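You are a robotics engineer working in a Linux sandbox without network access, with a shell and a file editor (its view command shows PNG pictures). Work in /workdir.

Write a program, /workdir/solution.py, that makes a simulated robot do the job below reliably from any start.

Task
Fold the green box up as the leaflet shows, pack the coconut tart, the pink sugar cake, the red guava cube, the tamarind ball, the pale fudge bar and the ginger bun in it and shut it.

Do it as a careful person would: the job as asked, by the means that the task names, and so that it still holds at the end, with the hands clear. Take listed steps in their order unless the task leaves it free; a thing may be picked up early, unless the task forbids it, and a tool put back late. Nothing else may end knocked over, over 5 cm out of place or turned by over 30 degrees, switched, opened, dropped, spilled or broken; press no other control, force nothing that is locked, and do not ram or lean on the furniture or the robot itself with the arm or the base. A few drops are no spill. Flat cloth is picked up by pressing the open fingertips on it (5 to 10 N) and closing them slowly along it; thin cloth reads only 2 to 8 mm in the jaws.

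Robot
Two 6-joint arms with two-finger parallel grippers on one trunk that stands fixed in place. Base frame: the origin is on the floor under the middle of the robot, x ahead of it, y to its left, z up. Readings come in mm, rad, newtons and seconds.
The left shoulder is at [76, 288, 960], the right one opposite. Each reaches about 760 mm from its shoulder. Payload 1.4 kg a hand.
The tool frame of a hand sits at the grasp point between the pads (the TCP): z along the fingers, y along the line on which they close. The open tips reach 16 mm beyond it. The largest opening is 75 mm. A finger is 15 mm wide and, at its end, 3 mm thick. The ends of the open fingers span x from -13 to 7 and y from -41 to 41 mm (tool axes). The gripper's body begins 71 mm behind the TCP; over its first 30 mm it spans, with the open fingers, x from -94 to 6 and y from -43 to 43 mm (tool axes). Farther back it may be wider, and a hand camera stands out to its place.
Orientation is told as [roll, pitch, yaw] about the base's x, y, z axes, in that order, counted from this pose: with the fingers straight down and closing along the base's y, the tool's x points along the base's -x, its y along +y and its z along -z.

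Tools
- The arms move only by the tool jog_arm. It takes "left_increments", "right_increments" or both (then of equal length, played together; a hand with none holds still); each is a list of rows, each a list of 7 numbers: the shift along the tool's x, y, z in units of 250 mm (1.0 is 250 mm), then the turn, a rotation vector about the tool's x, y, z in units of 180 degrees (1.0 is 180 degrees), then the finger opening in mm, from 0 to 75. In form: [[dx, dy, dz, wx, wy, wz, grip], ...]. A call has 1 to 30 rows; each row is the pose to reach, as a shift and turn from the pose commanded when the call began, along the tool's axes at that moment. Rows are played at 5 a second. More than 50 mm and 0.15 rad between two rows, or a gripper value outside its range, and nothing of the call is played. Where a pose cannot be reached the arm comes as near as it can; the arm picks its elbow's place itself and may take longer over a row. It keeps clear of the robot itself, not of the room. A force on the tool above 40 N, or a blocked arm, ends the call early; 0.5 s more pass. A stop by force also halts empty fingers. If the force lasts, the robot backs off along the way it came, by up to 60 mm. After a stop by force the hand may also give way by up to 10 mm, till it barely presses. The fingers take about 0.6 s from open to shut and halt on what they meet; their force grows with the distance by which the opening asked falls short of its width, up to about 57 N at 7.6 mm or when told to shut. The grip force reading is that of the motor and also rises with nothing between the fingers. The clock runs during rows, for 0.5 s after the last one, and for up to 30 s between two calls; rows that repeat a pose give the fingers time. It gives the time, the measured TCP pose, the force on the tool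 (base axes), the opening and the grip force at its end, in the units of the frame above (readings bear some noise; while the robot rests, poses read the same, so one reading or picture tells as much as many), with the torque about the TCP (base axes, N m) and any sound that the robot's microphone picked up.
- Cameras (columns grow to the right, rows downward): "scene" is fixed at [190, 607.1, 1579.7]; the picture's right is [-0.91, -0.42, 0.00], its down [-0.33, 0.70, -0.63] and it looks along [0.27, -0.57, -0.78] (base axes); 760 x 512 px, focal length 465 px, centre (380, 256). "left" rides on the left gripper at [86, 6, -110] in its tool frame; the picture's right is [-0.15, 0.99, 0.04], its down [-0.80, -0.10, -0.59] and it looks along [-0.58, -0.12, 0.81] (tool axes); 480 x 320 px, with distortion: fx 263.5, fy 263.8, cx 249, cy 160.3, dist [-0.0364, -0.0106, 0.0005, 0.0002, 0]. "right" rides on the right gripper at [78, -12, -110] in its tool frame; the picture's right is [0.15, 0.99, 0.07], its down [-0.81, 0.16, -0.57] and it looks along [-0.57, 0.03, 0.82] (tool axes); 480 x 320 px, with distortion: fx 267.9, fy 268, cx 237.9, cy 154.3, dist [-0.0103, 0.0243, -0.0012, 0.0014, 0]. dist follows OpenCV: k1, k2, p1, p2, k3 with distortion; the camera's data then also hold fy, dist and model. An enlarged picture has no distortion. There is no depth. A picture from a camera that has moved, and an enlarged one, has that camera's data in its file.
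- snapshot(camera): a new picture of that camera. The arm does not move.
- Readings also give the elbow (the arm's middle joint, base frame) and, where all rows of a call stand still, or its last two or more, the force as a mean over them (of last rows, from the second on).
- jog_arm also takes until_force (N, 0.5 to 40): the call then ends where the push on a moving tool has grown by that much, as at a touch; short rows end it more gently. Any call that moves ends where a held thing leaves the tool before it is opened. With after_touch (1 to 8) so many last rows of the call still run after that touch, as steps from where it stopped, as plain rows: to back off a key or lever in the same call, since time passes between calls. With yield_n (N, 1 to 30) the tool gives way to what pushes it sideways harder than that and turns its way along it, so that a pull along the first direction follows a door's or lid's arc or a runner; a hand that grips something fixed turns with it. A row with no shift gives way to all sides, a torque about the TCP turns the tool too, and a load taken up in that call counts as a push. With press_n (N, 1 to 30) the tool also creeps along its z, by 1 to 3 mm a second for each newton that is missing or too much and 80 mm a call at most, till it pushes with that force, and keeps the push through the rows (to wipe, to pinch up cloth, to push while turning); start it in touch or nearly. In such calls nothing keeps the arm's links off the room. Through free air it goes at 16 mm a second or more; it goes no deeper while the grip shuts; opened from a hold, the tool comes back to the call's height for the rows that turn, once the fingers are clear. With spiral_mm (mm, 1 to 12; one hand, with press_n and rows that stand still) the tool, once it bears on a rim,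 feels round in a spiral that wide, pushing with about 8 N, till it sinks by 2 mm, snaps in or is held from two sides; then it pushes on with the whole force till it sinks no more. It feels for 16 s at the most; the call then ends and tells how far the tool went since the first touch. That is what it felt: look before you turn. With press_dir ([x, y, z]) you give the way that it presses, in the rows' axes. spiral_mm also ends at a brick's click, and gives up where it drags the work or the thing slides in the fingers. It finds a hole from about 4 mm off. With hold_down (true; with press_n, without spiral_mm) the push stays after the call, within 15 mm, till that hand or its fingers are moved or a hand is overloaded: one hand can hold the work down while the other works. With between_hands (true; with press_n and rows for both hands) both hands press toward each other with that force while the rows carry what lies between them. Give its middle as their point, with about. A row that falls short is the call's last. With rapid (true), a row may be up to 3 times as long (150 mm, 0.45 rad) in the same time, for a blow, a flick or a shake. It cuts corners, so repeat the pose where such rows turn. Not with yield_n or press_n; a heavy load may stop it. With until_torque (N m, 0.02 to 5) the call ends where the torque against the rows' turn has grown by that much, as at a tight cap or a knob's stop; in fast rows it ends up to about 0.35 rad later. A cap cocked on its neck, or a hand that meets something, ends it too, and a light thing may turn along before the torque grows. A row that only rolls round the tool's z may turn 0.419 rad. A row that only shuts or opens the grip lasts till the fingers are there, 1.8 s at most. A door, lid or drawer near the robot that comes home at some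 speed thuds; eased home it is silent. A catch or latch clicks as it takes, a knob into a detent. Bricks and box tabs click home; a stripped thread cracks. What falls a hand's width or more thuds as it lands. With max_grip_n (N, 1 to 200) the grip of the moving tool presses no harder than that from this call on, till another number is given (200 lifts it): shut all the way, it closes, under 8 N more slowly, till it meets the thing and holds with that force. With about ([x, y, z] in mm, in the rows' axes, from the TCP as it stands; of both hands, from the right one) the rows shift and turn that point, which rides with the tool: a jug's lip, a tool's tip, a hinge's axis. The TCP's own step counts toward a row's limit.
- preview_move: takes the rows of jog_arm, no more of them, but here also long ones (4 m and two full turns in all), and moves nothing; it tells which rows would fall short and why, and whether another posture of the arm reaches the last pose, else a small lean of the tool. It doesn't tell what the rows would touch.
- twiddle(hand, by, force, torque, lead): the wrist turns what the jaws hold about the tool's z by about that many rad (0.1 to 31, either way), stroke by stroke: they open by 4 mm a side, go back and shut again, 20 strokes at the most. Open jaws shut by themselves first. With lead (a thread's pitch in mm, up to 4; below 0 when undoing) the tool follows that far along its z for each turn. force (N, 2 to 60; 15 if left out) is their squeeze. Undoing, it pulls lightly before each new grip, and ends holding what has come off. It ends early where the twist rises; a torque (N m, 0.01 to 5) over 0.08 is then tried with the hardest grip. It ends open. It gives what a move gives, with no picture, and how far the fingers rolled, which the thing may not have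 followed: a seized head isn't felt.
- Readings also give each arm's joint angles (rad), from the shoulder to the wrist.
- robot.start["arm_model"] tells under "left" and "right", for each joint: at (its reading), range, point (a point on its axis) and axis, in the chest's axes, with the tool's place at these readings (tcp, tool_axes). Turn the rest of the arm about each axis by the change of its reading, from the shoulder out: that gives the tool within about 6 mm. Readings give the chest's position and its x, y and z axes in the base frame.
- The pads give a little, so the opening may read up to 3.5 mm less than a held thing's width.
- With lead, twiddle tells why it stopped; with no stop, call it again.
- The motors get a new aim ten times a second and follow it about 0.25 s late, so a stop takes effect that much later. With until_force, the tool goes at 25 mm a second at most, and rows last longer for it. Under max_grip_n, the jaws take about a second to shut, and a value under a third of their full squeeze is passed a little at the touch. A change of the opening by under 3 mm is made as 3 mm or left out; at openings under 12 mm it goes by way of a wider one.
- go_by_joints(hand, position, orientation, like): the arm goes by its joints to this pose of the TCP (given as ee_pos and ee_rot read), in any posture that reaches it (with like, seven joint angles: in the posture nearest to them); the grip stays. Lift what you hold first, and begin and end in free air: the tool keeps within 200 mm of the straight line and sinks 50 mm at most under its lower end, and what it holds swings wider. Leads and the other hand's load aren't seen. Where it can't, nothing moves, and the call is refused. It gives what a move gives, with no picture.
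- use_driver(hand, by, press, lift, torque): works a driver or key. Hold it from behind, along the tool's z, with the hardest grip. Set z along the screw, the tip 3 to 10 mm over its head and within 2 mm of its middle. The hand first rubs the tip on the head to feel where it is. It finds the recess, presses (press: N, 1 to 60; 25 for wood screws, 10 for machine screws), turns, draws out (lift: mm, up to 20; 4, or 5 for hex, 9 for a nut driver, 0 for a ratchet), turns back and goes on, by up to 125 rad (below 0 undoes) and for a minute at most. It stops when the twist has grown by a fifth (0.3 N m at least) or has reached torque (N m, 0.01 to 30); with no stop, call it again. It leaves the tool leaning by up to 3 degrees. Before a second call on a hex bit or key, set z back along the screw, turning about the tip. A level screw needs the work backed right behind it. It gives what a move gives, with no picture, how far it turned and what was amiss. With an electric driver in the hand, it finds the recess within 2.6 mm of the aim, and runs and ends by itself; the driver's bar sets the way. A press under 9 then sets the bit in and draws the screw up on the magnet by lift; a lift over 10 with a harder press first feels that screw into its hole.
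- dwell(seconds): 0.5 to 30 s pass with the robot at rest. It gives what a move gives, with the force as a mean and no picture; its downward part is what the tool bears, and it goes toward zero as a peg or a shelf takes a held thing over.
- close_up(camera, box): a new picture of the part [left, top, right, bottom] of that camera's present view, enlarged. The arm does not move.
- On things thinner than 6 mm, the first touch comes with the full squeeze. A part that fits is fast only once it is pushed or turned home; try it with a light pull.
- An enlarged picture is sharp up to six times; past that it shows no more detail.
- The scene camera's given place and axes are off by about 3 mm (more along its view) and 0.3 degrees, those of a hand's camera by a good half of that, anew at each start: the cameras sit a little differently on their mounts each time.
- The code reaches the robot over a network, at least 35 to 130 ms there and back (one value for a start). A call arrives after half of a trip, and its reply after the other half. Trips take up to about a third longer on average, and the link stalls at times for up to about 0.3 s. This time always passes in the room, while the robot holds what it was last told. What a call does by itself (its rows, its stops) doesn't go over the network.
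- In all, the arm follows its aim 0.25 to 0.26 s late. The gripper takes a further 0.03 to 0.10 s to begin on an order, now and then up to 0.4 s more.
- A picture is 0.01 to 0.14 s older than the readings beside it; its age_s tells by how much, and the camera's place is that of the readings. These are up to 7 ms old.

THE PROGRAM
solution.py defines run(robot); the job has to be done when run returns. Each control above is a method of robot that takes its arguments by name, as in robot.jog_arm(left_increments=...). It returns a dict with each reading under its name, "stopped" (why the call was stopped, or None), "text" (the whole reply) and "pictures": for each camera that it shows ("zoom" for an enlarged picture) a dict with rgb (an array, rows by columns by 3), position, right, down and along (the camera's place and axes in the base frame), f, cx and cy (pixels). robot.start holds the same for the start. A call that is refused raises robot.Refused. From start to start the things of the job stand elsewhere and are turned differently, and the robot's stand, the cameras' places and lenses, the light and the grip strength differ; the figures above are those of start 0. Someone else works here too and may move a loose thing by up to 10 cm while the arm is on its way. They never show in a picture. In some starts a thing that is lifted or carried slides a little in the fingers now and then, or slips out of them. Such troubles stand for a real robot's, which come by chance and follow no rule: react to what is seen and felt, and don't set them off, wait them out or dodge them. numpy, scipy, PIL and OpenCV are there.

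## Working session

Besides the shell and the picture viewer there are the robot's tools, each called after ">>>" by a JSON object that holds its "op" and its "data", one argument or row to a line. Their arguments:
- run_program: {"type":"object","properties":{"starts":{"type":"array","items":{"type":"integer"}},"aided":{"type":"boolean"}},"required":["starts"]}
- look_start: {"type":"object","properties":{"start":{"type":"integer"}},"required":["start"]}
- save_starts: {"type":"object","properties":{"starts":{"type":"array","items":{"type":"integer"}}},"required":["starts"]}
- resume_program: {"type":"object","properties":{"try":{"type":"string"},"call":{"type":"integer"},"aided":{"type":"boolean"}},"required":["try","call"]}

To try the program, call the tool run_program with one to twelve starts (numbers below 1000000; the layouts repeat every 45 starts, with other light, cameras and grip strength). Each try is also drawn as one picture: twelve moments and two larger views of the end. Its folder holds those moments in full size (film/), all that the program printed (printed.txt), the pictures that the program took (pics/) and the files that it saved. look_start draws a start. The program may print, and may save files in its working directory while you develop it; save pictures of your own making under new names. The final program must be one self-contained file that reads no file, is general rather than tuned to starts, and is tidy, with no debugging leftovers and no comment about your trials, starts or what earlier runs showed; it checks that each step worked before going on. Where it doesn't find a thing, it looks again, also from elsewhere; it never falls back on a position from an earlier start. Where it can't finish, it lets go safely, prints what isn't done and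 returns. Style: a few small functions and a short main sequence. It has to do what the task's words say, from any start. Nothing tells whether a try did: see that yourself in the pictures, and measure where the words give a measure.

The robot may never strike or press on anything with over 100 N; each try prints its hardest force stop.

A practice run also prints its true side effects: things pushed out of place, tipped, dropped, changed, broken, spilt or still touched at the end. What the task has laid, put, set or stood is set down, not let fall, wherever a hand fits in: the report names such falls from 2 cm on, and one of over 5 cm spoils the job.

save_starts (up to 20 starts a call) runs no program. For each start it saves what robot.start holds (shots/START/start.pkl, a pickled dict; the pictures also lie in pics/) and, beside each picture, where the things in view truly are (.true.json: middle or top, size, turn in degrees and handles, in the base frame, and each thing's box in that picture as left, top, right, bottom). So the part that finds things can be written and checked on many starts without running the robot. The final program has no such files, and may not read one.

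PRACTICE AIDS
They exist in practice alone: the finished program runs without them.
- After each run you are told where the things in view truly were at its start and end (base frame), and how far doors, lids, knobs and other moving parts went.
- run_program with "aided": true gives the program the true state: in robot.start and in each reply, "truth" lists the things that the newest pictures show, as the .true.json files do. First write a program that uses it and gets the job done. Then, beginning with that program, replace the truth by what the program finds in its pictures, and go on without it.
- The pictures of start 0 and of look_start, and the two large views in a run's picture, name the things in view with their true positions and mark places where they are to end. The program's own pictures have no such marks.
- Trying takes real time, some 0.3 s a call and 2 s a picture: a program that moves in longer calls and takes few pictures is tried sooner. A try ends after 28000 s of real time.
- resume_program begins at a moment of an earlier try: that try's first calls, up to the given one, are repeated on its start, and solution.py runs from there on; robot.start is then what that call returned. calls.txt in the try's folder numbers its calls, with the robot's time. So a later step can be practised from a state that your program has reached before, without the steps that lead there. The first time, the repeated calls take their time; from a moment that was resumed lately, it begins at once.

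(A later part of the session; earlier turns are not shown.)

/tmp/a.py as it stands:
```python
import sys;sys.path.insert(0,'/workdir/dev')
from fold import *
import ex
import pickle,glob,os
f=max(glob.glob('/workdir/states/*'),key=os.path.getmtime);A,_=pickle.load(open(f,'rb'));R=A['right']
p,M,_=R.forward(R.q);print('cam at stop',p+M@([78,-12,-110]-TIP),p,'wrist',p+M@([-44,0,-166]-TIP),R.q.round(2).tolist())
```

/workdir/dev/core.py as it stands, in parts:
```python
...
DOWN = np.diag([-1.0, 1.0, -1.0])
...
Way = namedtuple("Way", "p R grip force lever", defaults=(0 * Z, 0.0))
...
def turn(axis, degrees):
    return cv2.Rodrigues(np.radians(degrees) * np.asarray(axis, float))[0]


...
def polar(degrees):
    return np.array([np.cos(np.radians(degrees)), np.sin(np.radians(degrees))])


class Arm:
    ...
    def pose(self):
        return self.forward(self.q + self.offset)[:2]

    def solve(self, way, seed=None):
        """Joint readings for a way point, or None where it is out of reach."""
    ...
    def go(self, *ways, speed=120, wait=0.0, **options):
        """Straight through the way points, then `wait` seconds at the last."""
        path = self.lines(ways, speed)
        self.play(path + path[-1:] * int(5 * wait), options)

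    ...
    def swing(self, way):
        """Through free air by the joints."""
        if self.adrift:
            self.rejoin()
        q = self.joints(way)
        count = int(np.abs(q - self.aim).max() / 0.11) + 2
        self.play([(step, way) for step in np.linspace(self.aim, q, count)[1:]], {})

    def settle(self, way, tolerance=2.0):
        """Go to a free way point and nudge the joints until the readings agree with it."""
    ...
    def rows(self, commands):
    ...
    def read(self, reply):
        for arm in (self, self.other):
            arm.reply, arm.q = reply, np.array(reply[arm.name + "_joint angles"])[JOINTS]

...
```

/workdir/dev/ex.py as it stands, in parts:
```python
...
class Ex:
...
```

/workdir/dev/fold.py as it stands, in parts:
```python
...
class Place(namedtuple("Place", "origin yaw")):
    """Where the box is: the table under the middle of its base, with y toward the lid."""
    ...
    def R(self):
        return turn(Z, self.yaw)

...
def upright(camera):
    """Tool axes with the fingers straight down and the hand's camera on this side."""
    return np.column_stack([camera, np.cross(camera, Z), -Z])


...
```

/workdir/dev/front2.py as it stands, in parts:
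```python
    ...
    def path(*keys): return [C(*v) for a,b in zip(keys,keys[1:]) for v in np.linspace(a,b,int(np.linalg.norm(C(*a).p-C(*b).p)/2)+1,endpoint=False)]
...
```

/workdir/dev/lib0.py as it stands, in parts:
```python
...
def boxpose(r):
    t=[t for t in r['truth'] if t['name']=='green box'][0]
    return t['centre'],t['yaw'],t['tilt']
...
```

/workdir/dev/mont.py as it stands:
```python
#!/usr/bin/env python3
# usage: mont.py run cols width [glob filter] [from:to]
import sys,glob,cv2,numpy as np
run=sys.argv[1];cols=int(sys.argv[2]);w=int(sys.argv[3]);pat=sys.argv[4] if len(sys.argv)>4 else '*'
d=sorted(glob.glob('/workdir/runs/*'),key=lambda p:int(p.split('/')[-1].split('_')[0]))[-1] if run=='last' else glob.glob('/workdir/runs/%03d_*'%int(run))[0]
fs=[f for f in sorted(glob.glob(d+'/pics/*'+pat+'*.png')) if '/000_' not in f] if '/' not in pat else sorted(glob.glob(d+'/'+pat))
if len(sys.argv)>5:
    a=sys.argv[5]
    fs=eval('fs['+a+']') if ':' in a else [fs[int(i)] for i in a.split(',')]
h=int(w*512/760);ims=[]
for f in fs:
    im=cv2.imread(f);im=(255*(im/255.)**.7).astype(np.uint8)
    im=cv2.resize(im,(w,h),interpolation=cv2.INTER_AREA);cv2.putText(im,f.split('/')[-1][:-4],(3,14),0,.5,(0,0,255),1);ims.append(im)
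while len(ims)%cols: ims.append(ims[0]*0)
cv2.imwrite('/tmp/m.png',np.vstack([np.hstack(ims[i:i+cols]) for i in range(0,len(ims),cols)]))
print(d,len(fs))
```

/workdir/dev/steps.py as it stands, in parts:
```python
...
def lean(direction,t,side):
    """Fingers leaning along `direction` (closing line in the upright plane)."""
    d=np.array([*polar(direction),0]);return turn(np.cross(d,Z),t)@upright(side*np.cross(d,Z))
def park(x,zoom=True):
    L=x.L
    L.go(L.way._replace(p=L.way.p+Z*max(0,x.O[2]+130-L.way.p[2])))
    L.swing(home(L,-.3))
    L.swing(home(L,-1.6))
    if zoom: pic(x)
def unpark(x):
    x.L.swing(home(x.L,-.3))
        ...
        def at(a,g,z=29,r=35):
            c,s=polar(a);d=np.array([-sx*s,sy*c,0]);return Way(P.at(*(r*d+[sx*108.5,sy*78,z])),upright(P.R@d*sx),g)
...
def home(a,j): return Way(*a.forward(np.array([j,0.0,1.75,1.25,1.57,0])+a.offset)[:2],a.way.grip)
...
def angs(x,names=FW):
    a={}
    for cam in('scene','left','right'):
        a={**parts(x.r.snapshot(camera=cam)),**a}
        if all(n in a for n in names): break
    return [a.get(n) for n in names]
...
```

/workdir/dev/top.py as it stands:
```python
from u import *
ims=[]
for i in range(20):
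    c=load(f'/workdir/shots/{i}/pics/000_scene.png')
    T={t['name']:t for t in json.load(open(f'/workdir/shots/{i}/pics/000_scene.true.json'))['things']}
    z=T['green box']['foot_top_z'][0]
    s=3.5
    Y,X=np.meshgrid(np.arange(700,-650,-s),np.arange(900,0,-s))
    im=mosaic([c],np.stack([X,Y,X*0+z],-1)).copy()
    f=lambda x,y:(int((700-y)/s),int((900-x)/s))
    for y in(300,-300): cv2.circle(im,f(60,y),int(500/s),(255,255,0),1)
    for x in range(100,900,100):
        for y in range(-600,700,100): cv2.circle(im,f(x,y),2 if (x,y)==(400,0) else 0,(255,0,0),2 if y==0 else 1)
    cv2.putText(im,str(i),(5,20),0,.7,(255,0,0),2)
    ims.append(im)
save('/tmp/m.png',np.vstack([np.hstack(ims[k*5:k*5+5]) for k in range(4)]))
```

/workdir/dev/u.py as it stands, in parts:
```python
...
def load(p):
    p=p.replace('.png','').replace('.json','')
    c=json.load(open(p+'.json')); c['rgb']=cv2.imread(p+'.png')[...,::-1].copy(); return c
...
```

```bash
cd /workdir && python3 /tmp/a.py; python3 dev/mont.py last 1 1100 'film/*' 11
```

```text
cam at stop [ 257.7   50.4 1009. ] [278.3  74.4 864.2] wrist [134.8  99.  982.3] [1.39, 0.62, 1.68, 0.72, 2.23, -1.3]
/workdir/runs/094_start0 1
```

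View /tmp/m.png

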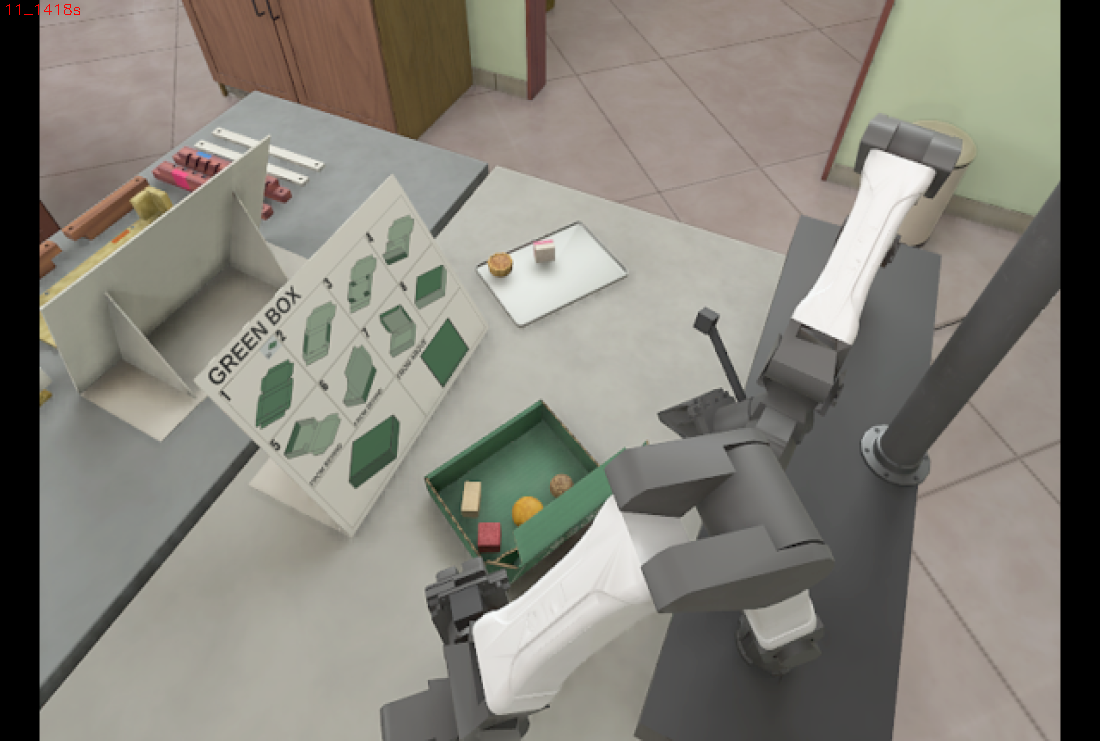

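```bash
cd /workdir && cp solution.py dev/phase2c.py && cat > solution.py <<'EOF'
import sys,os,re
sys.path.insert(0,'/workdir/dev')
from steps import *
def run(robot):
    x=Ex(robot);L,R=x.L,x.R
    L.swing(home(L,-.6))
    def pv(a,*ws):
        qs=[a.solve(w) for w in ws]
        if any(q is None for q in qs): return 'X'
        c=a.command;rows=a.rows([(q,0) for q in qs]);a.command=c
        t=robot.preview_move(**{a.name+'_increments':rows})['text']
        m=re.findall(r'short by ([\d.]+)',t);return ('b' if 'body' in t else 'o' if 'other arm' in t else '')+m[-1][:-2] if m else '.'
    def T(P,side,b,l,lam,out=30,cam=1,tau=21):
        y,z=[81.5,1.5]+43.5*polar(b)+100*polar(b+l)+38*polar(b+l+90)
        return Way(P.at(side*(101+out),y,z),P.R@turn(X,-lam)@turn(Y,tau*side)@upright(cam*Y),0)
    R.swing(Way(np.array([380,30,880.]),lean(62+90,21,1),0))
    for cx in(425,445):
      for yaw in(62,72,84):
        P=Place(np.array([cx,205,736.3]),yaw)
        for cam in(1,-1): print(cx,yaw,cam,*[pv(R,T(P,-1,48,26,lam,cam=cam)) for lam in(20,30,40,50,60,70)])
    for y in(-150,-50,0,50,100):
        o=[]
        for z in(760,850,950):
            Rr=turn(Z,75)@DOWN;w=Way(np.array([60,y,z*1.]),Rr,0)
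            o.append(pv(R,w._replace(p=w.p+170*X),w))
        print(y,*o)
EOF
```

```text
(no output)
```

>>> {"op": "run_program", "data": {
  "starts": [0],
  "aided": true
}}

```text
start 0: the program crashed; ended at 3 s after 2 calls; force stops 0; side effects: none; picture: runs/095_start0/film.png
truly, at the start (base frame, mm): green box middle [428.0, 93.0, 738.0], turned 19.0 degrees; coconut tart middle [664.0, -187.0, 751.0], turned -24.0 degrees; green box inside top [427.0, 95.0, 739.0], turned 19.0 degrees; pink sugar cake middle [620.0, -255.0, 752.0], turned -53.0 degrees; red guava cube middle [514.0, -202.0, 752.0], turned 165.0 degrees; tamarind ball middle [566.0, -325.0, 753.0], turned 88.0 degrees; pale fudge bar middle [590.0, -146.0, 750.0], turned -166.0 degrees; ginger bun middle [499.0, -278.0, 752.0], turned 173.0 degrees; green box left side middle [307.0, 51.0, 738.0], turned to 0.0 degrees (shut 90.0, open 0.0); green box left back ear middle [273.0, 149.0, 738.0], turned to 0.0 degrees (shut 90.0, open 0.0); green box left front ear middle [341.0, -48.0, 738.0], turned to 0.0 degrees (shut 90.0, open 0.0); green box back wall middle [394.0, 191.0, 738.0], turned to -0.0 degrees (shut 90.0, open 0.0); green box front wall middle [462.0, -4.0, 738.0], turned to -0.0 degrees (shut 90.0, open 0.0); green box wall top middle [470.0, -28.0, 738.0], turned to -0.0 degrees (shut 90.0, open 0.0); green box left lid wing middle [249.0, 248.0, 738.0], turned to 0.0 degrees (shut 90.0, open 0.0); green box inner wall middle [478.0, -51.0, 738.0], turned to 0.0 degrees (shut 90.0, open 0.0)
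truly, at the end (base frame, mm): green box middle [428.0, 93.0, 738.0], turned 19.0 degrees; coconut tart middle [664.0, -187.0, 751.0], turned -24.0 degrees; green box inside top [427.0, 95.0, 739.0], turned 19.0 degrees; pink sugar cake middle [620.0, -255.0, 752.0], turned -53.0 degrees; red guava cube middle [514.0, -202.0, 752.0], turned 165.0 degrees; tamarind ball middle [566.0, -325.0, 753.0], turned 88.0 degrees; pale fudge bar middle [590.0, -146.0, 750.0], turned -166.0 degrees; ginger bun middle [499.0, -278.0, 752.0], turned 173.0 degrees; green box lid flap middle [331.0, 372.0, 738.0], turned to 0.0 degrees (shut 90.0, open 0.0); green box lid middle [362.0, 284.0, 738.0], turned to 0.0 degrees (shut 90.0, open 0.0); green box left lid wing middle [249.0, 248.0, 738.0], turned to 0.0 degrees (shut 90.0, open 0.0); green box right lid wing middle [473.0, 325.0, 738.0], turned to 0.0 degrees (shut 90.0, open 0.0); green box back wall middle [394.0, 191.0, 738.0], turned to -0.0 degrees (shut 90.0, open 0.0); green box left back ear middle [273.0, 149.0, 738.0], turned to 0.0 degrees (shut 90.0, open 0.0); green box right back ear middle [515.0, 232.0, 738.0], turned to 0.0 degrees (shut 90.0, open 0.0)
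truly, parts that move: green box left side turns from 90 (shut) to 0 (open) degrees: 0 at the start, 0 to 0 on the way, 0 at the end; green box left back ear turns from 90 (shut) to 0 (open) degrees: 0 at the start, 0 to 0 on the way, 0 at the end; green box left front ear turns from 90 (shut) to 0 (open) degrees: 0 at the start, 0 to 0 on the way, 0 at the end; green box back wall turns from 90 (shut) to 0 (open) degrees: -0 at the start, -0 to -0 on the way, -0 at the end; green box front wall turns from 90 (shut) to 0 (open) degrees: -0 at the start, -0 to -0 on the way, -0 at the end; green box wall top turns from 90 (shut) to 0 (open) degrees: -0 at the start, -0 to -0 on the way, -0 at the end; green box left lid wing turns from 90 (shut) to 0 (open) degrees: 0 at the start, 0 to 0 on the way, 0 at the end; green box inner wall turns from 90 (shut) to 0 (open) degrees: 0 at the start, 0 to 0 on the way, 0 at the end
Traceback (most recent call last):
  File "solution.py", line 16, in run
    R.swing(Way(np.array([380,30,880.]),lean(62+90,21,1),0))
    ~~~~~~~^^^^^^^^^^^^^^^^^^^^^^^^^^^^^^^^^^^^^^^^^^^^^^^^^
  File "/workdir/dev/core.py", line 125, in swing
    q = self.joints(way)
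  File "/workdir/dev/core.py", line 93, in joints
    raise Trouble(f"the {self.name} hand cannot reach {np.round(way.p)}")
core.Trouble: the right hand cannot reach [380.  30. 880.]
```

```bash
cd /workdir && sed -i 's/lean(62+90,21,1)/turn(Z,45)@DOWN/' solution.py && python3 - <<'EOF'
import re
s=open('/workdir/dev/dry.py').read()
print('ok')
EOF
python3 dev/dry.py 426 207 63 2>&1 | tail -4
```

```text
ok
    q = self.joints(way)
  File "/workdir/dev/core.py", line 93, in joints
    raise Trouble(f"the {self.name} hand cannot reach {np.round(way.p)}")
core.Trouble: the right hand cannot reach [380.  30. 880.]
```

```bash
cd /workdir && sed -i 's/\[380,30,880.\]/[330,0,880.]/' solution.py && python3 dev/dry.py 426 207 63 2>&1 | tail -4
```

```text
0 . . .
50 . . X
100 . . X
{'w': (446, 'run:16', [-55.0, -280.0, 144.0], [-0.7, -0.7, -0.0], 58), 'z': (207, 'run:16', [-55.0, -280.0, 144.0], [-0.7, -0.7, -0.0], 58), 'b': (323, 'run:16', [-55.0, -280.0, 144.0], [-0.7, -0.7, -0.0], 58)}
```

>>> {"op": "run_program", "data": {
  "starts": [0],
  "aided": true
}}

```text
start 0: the program ran to its end; ended at 11 s after 75 calls; force stops 0; side effects: none; picture: runs/096_start0/film.png
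truly, at the start (base frame, mm): green box middle [428.0, 93.0, 738.0], turned 19.0 degrees; coconut tart middle [664.0, -187.0, 751.0], turned -24.0 degrees; green box inside top [427.0, 95.0, 739.0], turned 19.0 degrees; pink sugar cake middle [620.0, -255.0, 752.0], turned -53.0 degrees; red guava cube middle [514.0, -202.0, 752.0], turned 165.0 degrees; tamarind ball middle [566.0, -325.0, 753.0], turned 88.0 degrees; pale fudge bar middle [590.0, -146.0, 750.0], turned -166.0 degrees; ginger bun middle [499.0, -278.0, 752.0], turned 173.0 degrees; green box left side middle [307.0, 51.0, 738.0], turned to 0.0 degrees (shut 90.0, open 0.0); green box left back ear middle [273.0, 149.0, 738.0], turned to 0.0 degrees (shut 90.0, open 0.0); green box left front ear middle [341.0, -48.0, 738.0], turned to 0.0 degrees (shut 90.0, open 0.0); green box back wall middle [394.0, 191.0, 738.0], turned to -0.0 degrees (shut 90.0, open 0.0); green box front wall middle [462.0, -4.0, 738.0], turned to -0.0 degrees (shut 90.0, open 0.0); green box wall top middle [470.0, -28.0, 738.0], turned to -0.0 degrees (shut 90.0, open 0.0); green box left lid wing middle [249.0, 248.0, 738.0], turned to 0.0 degrees (shut 90.0, open 0.0); green box inner wall middle [478.0, -51.0, 738.0], turned to 0.0 degrees (shut 90.0, open 0.0)
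truly, at the end (base frame, mm): green box middle [428.0, 93.0, 738.0], turned 19.0 degrees; coconut tart middle [664.0, -187.0, 751.0], turned -24.0 degrees; green box inside top [427.0, 95.0, 739.0], turned 19.0 degrees; pink sugar cake middle [620.0, -255.0, 752.0], turned -53.0 degrees; red guava cube middle [514.0, -202.0, 752.0], turned 165.0 degrees; tamarind ball middle [566.0, -325.0, 753.0], turned 88.0 degrees; pale fudge bar middle [590.0, -146.0, 750.0], turned -166.0 degrees; ginger bun middle [499.0, -278.0, 752.0], turned 173.0 degrees; green box left side middle [307.0, 51.0, 738.0], turned to 0.0 degrees (shut 90.0, open 0.0); green box left front ear middle [341.0, -48.0, 738.0], turned to 0.0 degrees (shut 90.0, open 0.0); green box front wall middle [462.0, -4.0, 738.0], turned to -0.0 degrees (shut 90.0, open 0.0); green box wall top middle [470.0, -28.0, 738.0], turned to -0.0 degrees (shut 90.0, open 0.0); green box left back ear middle [273.0, 149.0, 738.0], turned to 0.0 degrees (shut 90.0, open 0.0); green box inner wall middle [478.0, -51.0, 738.0], turned to 0.0 degrees (shut 90.0, open 0.0); green box back wall middle [394.0, 191.0, 738.0], turned to -0.0 degrees (shut 90.0, open 0.0); green box lid flap middle [331.0, 372.0, 738.0], turned to 0.0 degrees (shut 90.0, open 0.0)
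truly, parts that move: green box left side turns from 90 (shut) to 0 (open) degrees: 0 at the start, 0 to 0 on the way, 0 at the end; green box left back ear turns from 90 (shut) to 0 (open) degrees: 0 at the start, 0 to 0 on the way, 0 at the end; green box left front ear turns from 90 (shut) to 0 (open) degrees: 0 at the start, 0 to 0 on the way, 0 at the end; green box back wall turns from 90 (shut) to 0 (open) degrees: -0 at the start, -0 to -0 on the way, -0 at the end; green box front wall turns from 90 (shut) to 0 (open) degrees: -0 at the start, -0 to -0 on the way, -0 at the end; green box wall top turns from 90 (shut) to 0 (open) degrees: -0 at the start, -0 to -0 on the way, -0 at the end; green box left lid wing turns from 90 (shut) to 0 (open) degrees: 0 at the start, 0 to 0 on the way, 0 at the end; green box inner wall turns from 90 (shut) to 0 (open) degrees: 0 at the start, 0 to 0 on the way, 0 at the end
425 62 1 . . . . b5 b25
425 62 -1 . . . b12 118 129
425 72 1 . . . . b4 b21
425 72 -1 . . . . b18 b29
425 84 1 . . . . b4 b15
425 84 -1 X X X X X X
445 62 1 . . . . b5 b24
445 62 -1 . . . . 115 126
445 72 1 . . . . b4 b20
445 72 -1 . . . . b7 X
445 84 1 . . . . . .
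445 84 -1 X X X X X X
-150 b138 b107 .
-50 b135 b104 .
0 b135 b103 .
50 b134 b103 X
100 b134 b101 X
```

```bash
cd /workdir && cp dev/phase2c.py solution.py && sed -i 's/\[40,-34,-25\]/[47,-27,-20]/; s/upright(side\*Y)/upright(Y)/; s/+100\*polar(b+l)/+(92+6*side)*polar(b+l)/' solution.py && python3 dev/dry.py 426 207 63 2>&1 | tail -2
```

```text
    raise Trouble(f"the {self.name} hand cannot reach {np.round(way.p)}")
core.Trouble: the right hand cannot reach [384. 101. 785.]
```

```bash
cd /workdir && sed -i 's/\[47,-27,-20\]/[47,-24,-12]/' solution.py && python3 dev/dry.py 426 207 63 2>&1 | tail -2
```

```text
end [None, None, None, None] [426. 207.] 63.0 0
{'w': (264, 'run:28', [-7.0, -177.0, 13.0], [-0.9, 0.5, 0.2], 112), 'z': (46, 'run:36', [128.0, 51.0, 14.0], [-0.8, 0.4, -0.5], 7), 'b': (157, 'run:28', [-7.0, -177.0, 13.0], [-0.9, 0.5, 0.2], 112)}
```

>>> {"op": "resume_program", "data": {
  "try": "093_start0",
  "call": 970,
  "aided": true
}}

```text
start 0: the program crashed; ended at 1439 s after 51 calls; force stops 0; side effects: sweet box flap is still touched; sweet box right dust is still touched; sweet box left dust is still touched; picture: runs/097_start0/film.png
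truly, at the start (base frame, mm): green box middle [428.0, 93.0, 738.0], turned 19.0 degrees; coconut tart middle [664.0, -187.0, 751.0], turned -24.0 degrees; green box inside top [427.0, 95.0, 739.0], turned 19.0 degrees; pink sugar cake middle [620.0, -255.0, 752.0], turned -53.0 degrees; red guava cube middle [514.0, -202.0, 752.0], turned 165.0 degrees; tamarind ball middle [566.0, -325.0, 753.0], turned 88.0 degrees; pale fudge bar middle [590.0, -146.0, 750.0], turned -166.0 degrees; ginger bun middle [499.0, -278.0, 752.0], turned 173.0 degrees; green box left side middle [307.0, 51.0, 738.0], turned to 0.0 degrees (shut 90.0, open 0.0); green box left back ear middle [273.0, 149.0, 738.0], turned to 0.0 degrees (shut 90.0, open 0.0); green box left front ear middle [341.0, -48.0, 738.0], turned to 0.0 degrees (shut 90.0, open 0.0); green box back wall middle [394.0, 191.0, 738.0], turned to -0.0 degrees (shut 90.0, open 0.0); green box front wall middle [462.0, -4.0, 738.0], turned to -0.0 degrees (shut 90.0, open 0.0); green box wall top middle [470.0, -28.0, 738.0], turned to -0.0 degrees (shut 90.0, open 0.0); green box left lid wing middle [249.0, 248.0, 738.0], turned to 0.0 degrees (shut 90.0, open 0.0); green box inner wall middle [478.0, -51.0, 738.0], turned to 0.0 degrees (shut 90.0, open 0.0)
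truly, at the end (base frame, mm): green box middle [414.0, 204.0, 738.0], turned 64.0 degrees; coconut tart middle [664.0, -187.0, 751.0], turned -24.0 degrees; pink sugar cake middle [599.0, -251.0, 757.0], turned -143.0 degrees; red guava cube middle [416.0, 287.0, 751.0], turned -63.0 degrees; pale fudge bar middle [467.0, 250.0, 749.0], turned -66.0 degrees; green box right lid wing middle [452.0, 299.0, 807.0], turned to 87.2 degrees (shut 90.0, open 0.0); green box left lid wing middle [363.0, 120.0, 808.0], turned to 105.2 degrees (shut 90.0, open 0.0); green box left side middle [366.0, 108.0, 760.0], turned to 88.5 degrees (shut 90.0, open 0.0); green box right side middle [461.0, 299.0, 760.0], turned to 89.7 degrees (shut 90.0, open 0.0); green box inner wall middle [481.0, 171.0, 761.0], turned to 97.8 degrees (shut 90.0, open 0.0); green box lid flap middle [462.0, 180.0, 843.0], turned to 98.4 degrees (shut 90.0, open 0.0); green box front wall middle [487.0, 168.0, 760.0], turned to 89.4 degrees (shut 90.0, open 0.0); green box lid middle [397.0, 212.0, 820.0], turned to 63.5 degrees (shut 90.0, open 0.0); green box back wall middle [339.0, 241.0, 760.0], turned to 85.9 degrees (shut 90.0, open 0.0); leaflet middle [709.0, 161.0, 869.0], turned -90.0 degrees; baking tray middle [572.0, -225.0, 740.0], turned -33.0 degrees
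truly, parts that move: green box left side turns from 90 (shut) to 0 (open) degrees: 0 at the start, 0 to 89.3 on the way, 88.5 at the end; green box left back ear turns from 90 (shut) to 0 (open) degrees: 0 at the start, 0 to 88.7 on the way, 88.7 at the end; green box left front ear turns from 90 (shut) to 0 (open) degrees: 0 at the start, 0 to 0 on the way, 0 at the end; green box back wall turns from 90 (shut) to 0 (open) degrees: -0 at the start, -0 to 85.9 on the way, 85.9 at the end; green box front wall turns from 90 (shut) to 0 (open) degrees: -0 at the start, -0 to 89.4 on the way, 89.4 at the end; green box wall top turns from 90 (shut) to 0 (open) degrees: -0 at the start, -0 to 81.1 on the way, 81.1 at the end; green box left lid wing turns from 90 (shut) to 0 (open) degrees: 0 at the start, 0 to 105.2 on the way, 105.2 at the end; green box inner wall turns from 90 (shut) to 0 (open) degrees: 0 at the start, 0 to 97.8 on the way, 97.8 at the end
Place(origin=array([426. , 207. , 736.3]), yaw=63.0) 47.8 25.7
[-7. -2.  4.] [3. 2. 6.] 28.7 [48.9, 25.2, 98.2, 93.5] [423. 201.] 61.0 0
[-9. -2.  6.] [ 6. -0. 10.] 40 [70.2, 33.9, 98.3, 95.9] [427. 202.] 63.0 0
[-7. -2. -1.] [13. -3.  2.] 50 [79.1, 54.3, 97.6, 95.8] [426. 206.] 64.0 0
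[-11.   2.   0.] [11. -3.  1.] 62 [85.0, 61.2, 96.3, 95.8] [418. 206.] 65.0 0
Traceback (most recent call last):
  File "solution.py", line 28, in run
    L.go_both(*([w._replace(p=w.p+P.R@f)] for w,f in zip(ws,fix)),3)
    ~~~~~~~~~^^^^^^^^^^^^^^^^^^^^^^^^^^^^^^^^^^^^^^^^^^^^^^^^^^^^^^^
  File "/workdir/dev/core.py", line 119, in go_both
    self.play(self.lines(mine, 0, steps), {}, self.other.lines(others, 0, steps))
                                              ~~~~~~~~~~~~~~~~^^^^^^^^^^^^^^^^^^
  File "/workdir/dev/core.py", line 107, in lines
    q = self.joints(way, q)
  File "/workdir/dev/core.py", line 93, in joints
    raise Trouble(f"the {self.name} hand cannot reach {np.round(way.p)}")
core.Trouble: the right hand cannot reach [392. 105. 770.]
```

```bash
cd /workdir && sed -i 's/\[47,-24,-12\])/[47,-24,-18])+(21-tau)*(1.2 if side<0 else 0)/' solution.py && python3 dev/dry.py 426 207 63 2>&1 | tail -2
```

```text
end [None, None, None, None] [426. 207.] 63.0 0
{'w': (263, 'run:28', [-7.0, -177.0, 13.0], [-0.9, 0.5, 0.0], 112), 'z': (46, 'run:36', [128.0, 51.0, 14.0], [-0.8, 0.4, -0.5], 78), 'b': (157, 'run:28', [-4.0, -179.0, 22.0], [-0.9, 0.5, 0.0], 112)}
```

>>> {"op": "resume_program", "data": {
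  "try": "093_start0",
  "call": 970,
  "aided": true
}}

```text
start 0: the program ran to its end; ended at 1458 s after 80 calls; force stops 0; side effects: none; picture: runs/098_start0/film.png
truly, at the start (base frame, mm): green box middle [428.0, 93.0, 738.0], turned 19.0 degrees; coconut tart middle [664.0, -187.0, 751.0], turned -24.0 degrees; green box inside top [427.0, 95.0, 739.0], turned 19.0 degrees; pink sugar cake middle [620.0, -255.0, 752.0], turned -53.0 degrees; red guava cube middle [514.0, -202.0, 752.0], turned 165.0 degrees; tamarind ball middle [566.0, -325.0, 753.0], turned 88.0 degrees; pale fudge bar middle [590.0, -146.0, 750.0], turned -166.0 degrees; ginger bun middle [499.0, -278.0, 752.0], turned 173.0 degrees; green box left side middle [307.0, 51.0, 738.0], turned to 0.0 degrees (shut 90.0, open 0.0); green box left back ear middle [273.0, 149.0, 738.0], turned to 0.0 degrees (shut 90.0, open 0.0); green box left front ear middle [341.0, -48.0, 738.0], turned to 0.0 degrees (shut 90.0, open 0.0); green box back wall middle [394.0, 191.0, 738.0], turned to -0.0 degrees (shut 90.0, open 0.0); green box front wall middle [462.0, -4.0, 738.0], turned to -0.0 degrees (shut 90.0, open 0.0); green box wall top middle [470.0, -28.0, 738.0], turned to -0.0 degrees (shut 90.0, open 0.0); green box left lid wing middle [249.0, 248.0, 738.0], turned to 0.0 degrees (shut 90.0, open 0.0); green box inner wall middle [478.0, -51.0, 738.0], turned to 0.0 degrees (shut 90.0, open 0.0)
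truly, at the end (base frame, mm): green box middle [409.0, 230.0, 738.0], turned 54.0 degrees; coconut tart middle [664.0, -187.0, 751.0], turned -24.0 degrees; pink sugar cake middle [599.0, -251.0, 757.0], turned -143.0 degrees; green box left front ear middle [426.0, 120.0, 760.0], turned to 89.9 degrees (shut 90.0, open 0.0); green box left side middle [347.0, 143.0, 760.0], turned to 88.4 degrees (shut 90.0, open 0.0); green box left lid wing middle [342.0, 152.0, 805.0], turned to 85.8 degrees (shut 90.0, open 0.0); green box wall top middle [473.0, 185.0, 781.0], turned to 81.1 degrees (shut 90.0, open 0.0); green box inner wall middle [470.0, 187.0, 761.0], turned to 97.8 degrees (shut 90.0, open 0.0); green box front wall middle [476.0, 183.0, 760.0], turned to 89.4 degrees (shut 90.0, open 0.0); green box lid flap middle [452.0, 200.0, 839.0], turned to 98.3 degrees (shut 90.0, open 0.0); green box lid middle [393.0, 242.0, 818.0], turned to 67.4 degrees (shut 90.0, open 0.0); green box back wall middle [341.0, 279.0, 759.0], turned to 83.2 degrees (shut 90.0, open 0.0); green box right front ear middle [519.0, 250.0, 760.0], turned to 89.5 degrees (shut 90.0, open 0.0); green box right lid wing middle [461.0, 320.0, 805.0], turned to 86.6 degrees (shut 90.0, open 0.0); green box right side middle [471.0, 317.0, 760.0], turned to 89.1 degrees (shut 90.0, open 0.0); green box right back ear middle [393.0, 343.0, 760.0], turned to 89.1 degrees (shut 90.0, open 0.0)
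truly, parts that move: green box left side turns from 90 (shut) to 0 (open) degrees: 0 at the start, 0 to 89.3 on the way, 88.4 at the end; green box left back ear turns from 90 (shut) to 0 (open) degrees: 0 at the start, 0 to 88.7 on the way, 88.7 at the end; green box left front ear turns from 90 (shut) to 0 (open) degrees: 0 at the start, 0 to 89.9 on the way, 89.9 at the end; green box back wall turns from 90 (shut) to 0 (open) degrees: -0 at the start, -0 to 88 on the way, 83.2 at the end; green box front wall turns from 90 (shut) to 0 (open) degrees: -0 at the start, -0 to 89.4 on the way, 89.4 at the end; green box wall top turns from 90 (shut) to 0 (open) degrees: -0 at the start, -0 to 81.1 on the way, 81.1 at the end; green box left lid wing turns from 90 (shut) to 0 (open) degrees: 0 at the start, 0 to 99.1 on the way, 85.8 at the end; green box inner wall turns from 90 (shut) to 0 (open) degrees: 0 at the start, 0 to 97.8 on the way, 97.8 at the end
Place(origin=array([426. , 207. , 736.3]), yaw=63.0) 47.8 25.7
[-8. -1.  4.] [2. 2. 5.] 28.7 [49.5, 24.8, 98.0, 93.6] [421. 200.] 61.0 0
[-9. -3.  6.] [5. 0. 8.] 40 [70.5, 33.5, 96.8, 96.2] [427. 202.] 63.0 0
[-6. -4. -0.] [13. -1.  3.] 50 [79.4, 53.7, 97.5, 95.6] [426. 206.] 63.0 0
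[-11.   3.  -1.] [10. -2.  1.] 62 [86.7, 59.7, 96.6, 96.2] [417. 206.] 65.0 0
[3. 4. 0.] [17.  3. 12.] 64 [86.0, 62.5, 93.4, 87.2] [409. 215.] 60.0 4
[ 3. -2. 20.] [17. -6. 25.] 86 [84.7, 65.4, 92.0, 87.2] [408. 219.] 58.0 0
off [83.0, 65.8, 85.7, 86.8] [413. 230.] 54.0 0
end [83.2, 67.4, 85.8, 86.6] [409. 230.] 54.0 0
```

```bash
cd /workdir && cp solution.py dev/phase2d.py && cat > solution.py <<'EOF'
import sys,os
sys.path.insert(0,'/workdir/dev')
from steps import *
LID=('back wall','lid','lid flap','left lid wing','right lid wing')
def run(robot):
    x=Ex(robot);L,R=x.L,x.R;P=x.look()
    def st(t):
        Q=x.look();print(t,angs(x,LID),Q.origin[:2].round(),Q.yaw,boxpose(robot.snapshot(camera='scene'))[2],(P.R.T@(L.pose()[0]-P.origin)).round())
    R.swing(Way(np.array([300,-100,900.]),turn(Z,45)@DOWN,0));unpark(x)
    W=lambda y,z,f=0:Way(P.at(0,y,z),DOWN,0,-f*Z)
    L.swing(W(0,150));L.settle(W(0,110),4)
    for y,z,f in((0,85,2),(-5,65,2),(-8,48,3),(-8,46,6),(-8,46,10)):
        L.go(W(y,z,f),speed=40,wait=.6);st(z)
    L.go(L.way,wait=8)
    L.go(W(-8,50),W(-8,100));st('off')
    for i in range(3): L.go(L.way,wait=20);st('wait')
    park(x);st('end')
EOF
python3 dev/dry.py 409 230 54 2>&1 | tail -2
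```

```text
end [None, None, None, None, None] [409. 230.] 54.0 0 [ 62. 485. 240.]
{'w': (322, 'park:35', [30.0, -55.0, 130.0], [-1.0, -0.0, -0.0], 92), 'z': (109, 'run:13', [30.0, -55.0, 46.0], [-1.0, 0.0, 0.0], 164), 'b': (199, 'park:35', [30.0, -55.0, 130.0], [-1.0, -0.0, -0.0], 92)}
```

>>> {"op": "resume_program", "data": {
  "try": "098_start0",
  "call": 1050,
  "aided": true
}}

```text
start 0: the program ran to its end; ended at 1562 s after 64 calls; force stops 0; side effects: pink sugar cake was let fall 3 cm into its place; picture: runs/099_start0/film.png
truly, at the start (base frame, mm): green box middle [428.0, 93.0, 738.0], turned 19.0 degrees; coconut tart middle [664.0, -187.0, 751.0], turned -24.0 degrees; green box inside top [427.0, 95.0, 739.0], turned 19.0 degrees; pink sugar cake middle [620.0, -255.0, 752.0], turned -53.0 degrees; red guava cube middle [514.0, -202.0, 752.0], turned 165.0 degrees; tamarind ball middle [566.0, -325.0, 753.0], turned 88.0 degrees; pale fudge bar middle [590.0, -146.0, 750.0], turned -166.0 degrees; ginger bun middle [499.0, -278.0, 752.0], turned 173.0 degrees; green box left side middle [307.0, 51.0, 738.0], turned to 0.0 degrees (shut 90.0, open 0.0); green box left back ear middle [273.0, 149.0, 738.0], turned to 0.0 degrees (shut 90.0, open 0.0); green box left front ear middle [341.0, -48.0, 738.0], turned to 0.0 degrees (shut 90.0, open 0.0); green box back wall middle [394.0, 191.0, 738.0], turned to -0.0 degrees (shut 90.0, open 0.0); green box front wall middle [462.0, -4.0, 738.0], turned to -0.0 degrees (shut 90.0, open 0.0); green box wall top middle [470.0, -28.0, 738.0], turned to -0.0 degrees (shut 90.0, open 0.0); green box left lid wing middle [249.0, 248.0, 738.0], turned to 0.0 degrees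 (shut 90.0, open 0.0); green box inner wall middle [478.0, -51.0, 738.0], turned to 0.0 degrees (shut 90.0, open 0.0)
truly, at the end (base frame, mm): coconut tart middle [664.0, -187.0, 751.0], turned -24.0 degrees; green box inside top [395.0, 195.0, 739.0], turned 47.0 degrees; pink sugar cake middle [599.0, -251.0, 757.0], turned -143.0 degrees; green box left side middle [324.0, 115.0, 760.0], turned to 89.4 degrees (shut 90.0, open 0.0); green box left lid wing middle [325.0, 120.0, 761.0], turned to 87.4 degrees (shut 90.0, open 0.0); green box wall top middle [454.0, 140.0, 781.0], turned to 81.3 degrees (shut 90.0, open 0.0); green box front wall middle [457.0, 138.0, 760.0], turned to 89.4 degrees (shut 90.0, open 0.0); green box inner wall middle [451.0, 143.0, 761.0], turned to 97.6 degrees (shut 90.0, open 0.0); green box lid flap middle [446.0, 148.0, 757.0], turned to 98.4 degrees (shut 90.0, open 0.0); green box lid middle [393.0, 197.0, 777.0], turned to 92.3 degrees (shut 90.0, open 0.0); baking tray middle [572.0, -225.0, 740.0], turned -33.0 degrees; green box back wall middle [337.0, 249.0, 760.0], turned to 90.3 degrees (shut 90.0, open 0.0); green box right front ear middle [508.0, 199.0, 760.0], turned to 89.5 degrees (shut 90.0, open 0.0); green box right lid wing middle [464.0, 271.0, 761.0], turned to 87.4 degrees (shut 90.0, open 0.0); green box right side middle [469.0, 272.0, 760.0], turned to 89.4 degrees (shut 90.0, open 0.0)
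truly, parts that move: green box left side turns from 90 (shut) to 0 (open) degrees: 0 at the start, 0 to 89.4 on the way, 89.4 at the end; green box left back ear turns from 90 (shut) to 0 (open) degrees: 0 at the start, 0 to 0 on the way, 0 at the end; green box left front ear turns from 90 (shut) to 0 (open) degrees: 0 at the start, 0 to 0 on the way, 0 at the end; green box back wall turns from 90 (shut) to 0 (open) degrees: -0 at the start, -0 to 90.6 on the way, 90.3 at the end; green box front wall turns from 90 (shut) to 0 (open) degrees: -0 at the start, -0 to 89.4 on the way, 89.4 at the end; green box wall top turns from 90 (shut) to 0 (open) degrees: -0 at the start, -0 to 81.3 on the way, 81.3 at the end; green box left lid wing turns from 90 (shut) to 0 (open) degrees: 0 at the start, 0 to 87.4 on the way, 87.4 at the end; green box inner wall turns from 90 (shut) to 0 (open) degrees: 0 at the start, 0 to 97.8 on the way, 97.6 at the end
STATE OFF 18.0
85 [84.9, 67.7, 98.4, 86.1, 86.5] [396. 194.] 47.0 0 [ 1.  0. 87.]
65 [90.3, 73.5, 98.4, 86.5, 86.8] [396. 194.] 47.0 0 [-0. -5. 67.]
48 [90.6, 85.8, 98.4, 87.0, 87.1] [396. 194.] 47.0 0 [-0. -9. 48.]
46 [90.6, 90.1, 98.4, 87.3, 87.3] [396. 194.] 47.0 0 [-1. -9. 41.]
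46 [90.5, 92.1, 98.4, 87.4, 87.4] [396. 194.] 47.0 0 [-1. -8. 38.]
off [90.3, 92.3, 98.4, 87.4, 87.4] [396. 194.] 47.0 0 [  1. -12.  98.]
wait [90.3, 92.3, 98.4, 87.4, 87.4] [396. 194.] 47.0 0 [-2. -5. 99.]
wait [90.3, 92.3, 98.4, 87.4, 87.4] [396. 194.] 47.0 0 [-0. -7. 99.]
wait [90.3, 92.3, 98.4, 87.4, 87.4] [396. 194.] 47.0 0 [-0. -7. 99.]
end [90.3, 92.3, 98.4, 87.4, 87.4] [396. 194.] 47.0 0 [ 40. 498. 239.]
```

```bash
cd /workdir/dev && cp ../solution.py press1.py && python3 cal2.py; python3 - <<'EOF'
import json,pickle,numpy as np
for i in range(20):
    T={t['name']:t for t in json.load(open(f'/workdir/shots/{i}/pics/000_scene.true.json'))['things']}
    st=pickle.load(open(f'/workdir/shots/{i}/start.pkl','rb'));c=st['pictures']['scene']
    b=T['green box'];print(i,b['size'],np.round(b['centre']),b['yaw'],'cam',np.round(c['position']),round(c['f']),np.round(st['left_ee_pos']),np.round(st['right_ee_pos']),np.round(T.get('baking tray',{}).get('centre',0)))
print(T['green box']);print(T.keys())
EOF
ls /workdir/runs/098_start0/pics | head -20
```

```text
006_start0 left 15
   [] chi 16.7 tip [0.6 1.2 0.5] [ -4.8  -3.1  15.  -17.9  -2.4  22.5  -4.4  -0.5   1.9   0.3  -0.    0.1] []
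   ['sag'] chi 12.7 tip [0.7 0.9 0.6] [ -5.5 -16.3  13.2 -14.2  -2.7  21.7  -4.4  -0.6   3.3   0.    0.1   0.1] [0.  0.7 1.1 9.  5.9 1.4]
   ['play'] chi 13.6 tip [0.6 1.1 0.5] [ -5.1  -2.5  11.9 -15.3  -2.7  21.6  -4.3  -0.5   2.4   0.2  -0.1   0. ] [ 0.  -0.2  0.7  1.2 -0.   6.7]
   ['dirn'] chi 6.7 tip [0.5 0.7 0.6] [ -5.1   1.1  10.4 -17.4  -2.8  23.7  -4.   -0.2   1.4   0.3  -0.1  -0.1] [-5.2 -0.5 -0.3 -1.2 -1.8 -1.1]
   ['sag', 'play', 'dirn'] chi 3.6 tip [0.5 0.7 0.4] [ -4.8 -16.9   6.3 -13.4  -1.5  23.6  -4.   -0.2   2.9   0.1  -0.1  -0.2] [ 0.   1.4  1.7  9.7 -7.   0.   0.  -1.1  0.4 -0.8  1.   2.9 -4.8 -2.4 -0.1 -1.4 -3.  -0.8]
006_start0 right 13
   [] chi 39.6 tip [1.  1.1 1.7] [ 17.5 -17.7  42.4 -79.4  -5.7  46.2  -0.2  -0.9  -0.9   0.7  -1.6   0.9] []
   ['sag'] chi 21.3 tip [0.7 0.7 1.9] [ 16.  -42.9   3.9 -84.9  -4.8  42.   -0.2  -0.7   0.6   0.2  -0.4   0.8] [ 0.   1.  12.2  2.2 30.5  2.4]
   ['play'] chi 35.9 tip [0.5 1.2 1.5] [ 16.2 -19.5  40.5 -76.6 -10.6  46.7   0.7  -0.9   0.2   1.3  -1.7   0.8] [ 0.  -1.2  2.5 -2.2  4.3 17.8]
   ['dirn'] chi 23.8 tip [0.7 1.2 1.2] [ 16.6 -15.4  41.9 -78.9  -3.9  45.8   0.8  -0.8  -2.    0.1  -1.    0.7] [-2.7 -5.3 -5.5 -3.8 -5.5 -0. ]
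   ['sag', 'play', 'dirn'] chi 9.3 tip [0.4 0.8 1. ] [ 14.6 -38.5  -3.8 -85.3  -7.1  39.    0.8  -0.8   0.7   0.5  -0.5   0.7] [ 0.   0.8 14.7 17.5  5.4  0.2  0.  -2.4 -0.2 -3.5  5.7  9.  -1.4 -4.9 -3.  -4.3 -2.7 -0.8]
006_start2 left 19
   [] chi 33.1 tip [1.  1.8 0.9] [ -9.    9.3 -13.6  50.3  26.4  54.7  -5.7  -1.6   1.2  -0.5   0.2   0.3] []
   ['sag'] chi 23.4 tip [1.1 1.9 0.7] [ -8.1  39.1 -32.5  53.3  26.2  54.6  -4.9  -1.4   1.2  -0.6  -0.    0.3] [ 0.  -2.2  1.2 13.   3.3  1.1]
   ['play'] chi 24.8 tip [1.1 1.1 0.7] [ -9.8   5.9 -18.2  58.8  25.8  53.5  -5.3  -1.6   3.3  -0.7   0.7   0.4] [ 0.   0.4 -1.1  6.2  3.9  0.8]
   ['dirn'] chi 12.5 tip [1.  1.2 1.3] [ -8.9  17.4 -17.   46.2  25.5  55.9  -4.   -1.   -0.2  -0.6  -0.2  -0. ] [-4.7 -3.7 -0.6 -2.4 -3.  -1.2]
   ['sag', 'play', 'dirn'] chi 9.3 tip [0.9 1.  1.1] [ -9.2  35.5 -23.8  53.7  26.1  53.4  -3.7  -1.    0.6  -0.6  -0.5   0. ] [  0.   -1.6  -1.    0.8 -13.4   0.1   0.    2.2  -1.5   3.7   1.5   1.7  -4.6  -1.9  -1.5  -1.9  -3.5  -1.7]
006_start2 right 7
   [] chi 51.0 tip [1.2 3.2 2.5] [ -21.8   96.6 -138.   169.5   16.7 -105.9   -2.7   -0.2   -0.1    1.8    0.    -0.6] []
   ['sag'] chi 34.8 tip [1.4 2.5 2.3] [ -19.8   77.2 -117.4  177.2   22.2 -103.    -2.7   -0.5    0.7    1.1    0.7   -0.4] [  0.    2.1  -6.6  18.2 -10.    0.1]
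   ['play'] chi 17.5 tip [1.3 1.9 2.1] [ -16.6   91.3 -135.7  179.1   32.7  -96.5   -2.7   -0.2    0.3    0.4    0.9   -0.6] [ 0.   5.7 -8.5  7.6 -7.  -1.9]
   ['dirn'] chi 11.8 tip [1.4 1.6 2. ] [ -19.2   89.7 -136.3  174.2   27.8  -96.6   -1.9    0.4    2.5    0.9    0.8   -1. ] [ 0.   7.3 17.4  7.7  1.7 -3.1]
   ['sag', 'play', 'dirn'] chi 11.3 tip [1.1 1.8 2.7] [ -20.4   70.3 -127.1  172.5   30.   -97.3   -2.1    0.7    2.3    0.9    0.6   -1.1] [ 0.   1.6  0.6 -9.5 -5.4 -0.1  0.   4.4 -7.9 -1.  -4.2 -2.1  0.3  5.9 16.7  4.7  1.  -2.8]
0 [213.0, 163.0, 3.0] [428.  93. 738.] 19.0 cam [ 190.  607. 1580.] 465 [327.  71. 947.] [ 220. -504.  995.] 0
1 [213.0, 163.0, 3.0] [449. 225. 746.] 10.0 cam [ -51.  794. 1407.] 603 [305. 139. 990.] [ 320. -527.  957.] 0
2 [213.0, 163.0, 3.0] [454.  43. 740.] 21.0 cam [ 286.  500. 1587.] 461 [273.   9. 952.] [ 373. -318.  950.] [ 446. -262.  743.]
3 [213.0, 163.0, 3.0] [376. 155. 751.] 4.0 cam [-116. 1039. 1499.] 703 [304. 131. 959.] [ 342. -196.  960.] [ 535. -133.  753.]
4 [213.0, 163.0, 3.0] [378. 124. 750.] 30.0 cam [ 183.  820. 1363.] 546 [269.  53. 959.] [ 347. -189.  958.] [ 344. -158.  752.]
5 [213.0, 163.0, 3.0] [482. 181. 740.] 26.0 cam [  96.  839. 1346.] 569 [361. 164. 950.] [ 357. -165.  950.] [ 390. -123.  743.]
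6 [213.0, 163.0, 3.0] [412. 267. 751.] 8.0 cam [-285. 1066. 1564.] 703 [352. 185. 960.] [ 262. -466. 1005.] 0
7 [213.0, 163.0, 3.0] [317. 155. 734.] -27.0 cam [ 259.  845. 1443.] 515 [272.  33. 944.] [ 368. -344.  941.] 0
8 [213.0, 163.0, 3.0] [430. 141. 749.] -12.0 cam [ 123.  518. 1697.] 544 [268.  57. 957.] [ 282. -568.  958.] 0
9 [213.0, 163.0, 3.0] [392. 101. 744.] 13.0 cam [  90.  569. 1543.] 454 [272.  23. 986.] [ 295. -262. 1020.] 0
10 [213.0, 163.0, 3.0] [437.  47. 744.] 35.0 cam [ 106.  491. 1564.] 478 [271. -20. 955.] [ 299. -256.  951.] [ 421. -286.  746.]
11 [213.0, 163.0, 3.0] [483. -34. 736.] -19.0 cam [ 412.  579. 1489.] 496 [270.  -2. 946.] [ 305. -331. 1016.] 0
12 [213.0, 163.0, 3.0] [471.  58. 732.] 26.0 cam [ 320.  583. 1565.] 465 [272.   9. 944.] [ 251. -590.  941.] 0
13 [213.0, 163.0, 3.0] [425. 213. 745.] 41.0 cam [  50.  658. 1549.] 471 [262.  72. 991.] [ 358. -231.  953.] [ 574. -160.  748.]
14 [213.0, 163.0, 3.0] [464. 297. 737.] -10.0 cam [ 274.  986. 1389.] 582 [352. 180. 946.] [ 275. -446.  988.] 0
15 [213.0, 163.0, 3.0] [369. 193. 733.] 10.0 cam [  57.  785. 1390.] 503 [317.  96. 941.] [ 346. -187.  942.] [ 460. -151.  735.]
16 [213.0, 163.0, 3.0] [403. 201. 741.] -165.0 cam [ 197.  163. 1827.] 505 [271.  40. 952.] [ 240. -600.  951.] 0
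17 [213.0, 163.0, 3.0] [489. 269. 745.] -6.0 cam [ 177. 1084. 1786.] 693 [316. 113. 953.] [ 259. -468.  952.] 0
18 [213.0, 163.0, 3.0] [533. 209. 744.] 40.0 cam [  75.  856. 1351.] 590 [ 261.   75. 1015.] [ 327. -220.  980.] [ 431. -168.  746.]
19 [213.0, 163.0, 3.0] [465. 191. 738.] 0.0 cam [ 182.  827. 1417.] 528 [272.  29. 946.] [ 321. -236. 1025.] [ 495. -197.  740.]
{'name': 'green box', 'centre': [465.0, 191.0, 738.0], 'size': [213.0, 163.0, 3.0], 'yaw': 0.0, 'tilt': 0, 'foot_top_z': [736.0, 739.0], 'box': [279, 261, 421, 349]}
dict_keys(['green box', 'coconut tart', 'green box inside', 'pink sugar cake', 'red guava cube', 'tamarind ball', 'pale fudge bar', 'ginger bun', 'green box left front ear', 'green box left side', 'green box inner wall', 'green box wall top', 'green box front wall', 'baking tray', 'green box left back ear', 'green box right front ear'])
1059_scene.json
1059_scene.png
1060_scene.json
1060_scene.png
1061_scene.json
1061_scene.png
1062_scene.json
1062_scene.png
1073_scene.json
1073_scene.png
1074_scene.json
1074_scene.png
1075_left.json
1075_left.png
1076_right.json
1076_right.png
1077_scene.json
1077_scene.png
1078_left.json
1078_left.png
```

```bash
cd /workdir/dev && python3 top.py; cat /workdir/runs/006_start0/solution.py | head -50
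```

```text
import sys,os
sys.path.insert(0,'/workdir/dev')
from lib0 import *
def run(robot):
    b=Bot(robot);log=[]
    c,yaw,_=boxpose(robot.start)
    rng=np.random.default_rng(1)
    K={h:Kin(robot.start,h) for h in('left','right')}
    for h,sy in(('left',1),('right',-1)):
        n=0
        while n<26:
            look=np.array(c)+rz(yaw)@np.array([rng.uniform(-110,110),rng.uniform(-130,200 if sy>0 else 100),0])
            az=np.degrees(np.arctan2(look[1]-300*sy,look[0]-60))
            R=rz(az)@ry(rng.uniform(-45,25))@rx(rng.uniform(-35,35))@rz(rng.uniform(-110,110))@DOWN
            al=R@np.array([-.75,0,.66])
            if al[2]>-.45: continue
            p=look-al*rng.uniform(200,330)-R@np.array([82,0,-110])
            q,e=K[h].ik(p,R,K[h].at)
            if e>.1 or p[2]<c[2]+60 or p[0]>520 or (np.abs(q[:,None]-K[h].rng).min()<.06) or q[2]>2.8: continue
            n+=1
            q0=K[h].ik(*b.cmd[h],joints(b.last,h))[0]
            m=int(np.abs(q-q0).sum()/.09)+2
            L=[K[h].fk(q0+(q-q0)*t)[:2] for t in np.arange(1,m+1)/m]
            if min(x[0][2] for x in L)<c[2]+40 or max(x[0][0] for x in L)>540: n-=1;continue
            r=b.play({h:[(*x,75) for x in L]});log.append((h,b.cmd[h],r))
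            r=robot.dwell(seconds=.5);log.append((h,b.cmd[h],r))
            r=robot.snapshot(camera=h);log.append((h,b.cmd[h],r))
        b.move(**{h:(np.array([300,sy*330,900.]),DOWN,75)})
        q=K[h].ik(*b.cmd[h],K[h].at)[0]
        for d in list(range(1,9))+list(range(7,-9,-1))+list(range(-7,9)):
            r=b.play({h:[(*K[h].fk(q+d*.005)[:2],75)]});log.append((h+'s',b.cmd[h],r))
        b.move(**{h:(np.array([250,sy*520,1000.]),DOWN,75)})
    pickle.dump((robot.start,log),open('log.pkl','wb'))
```

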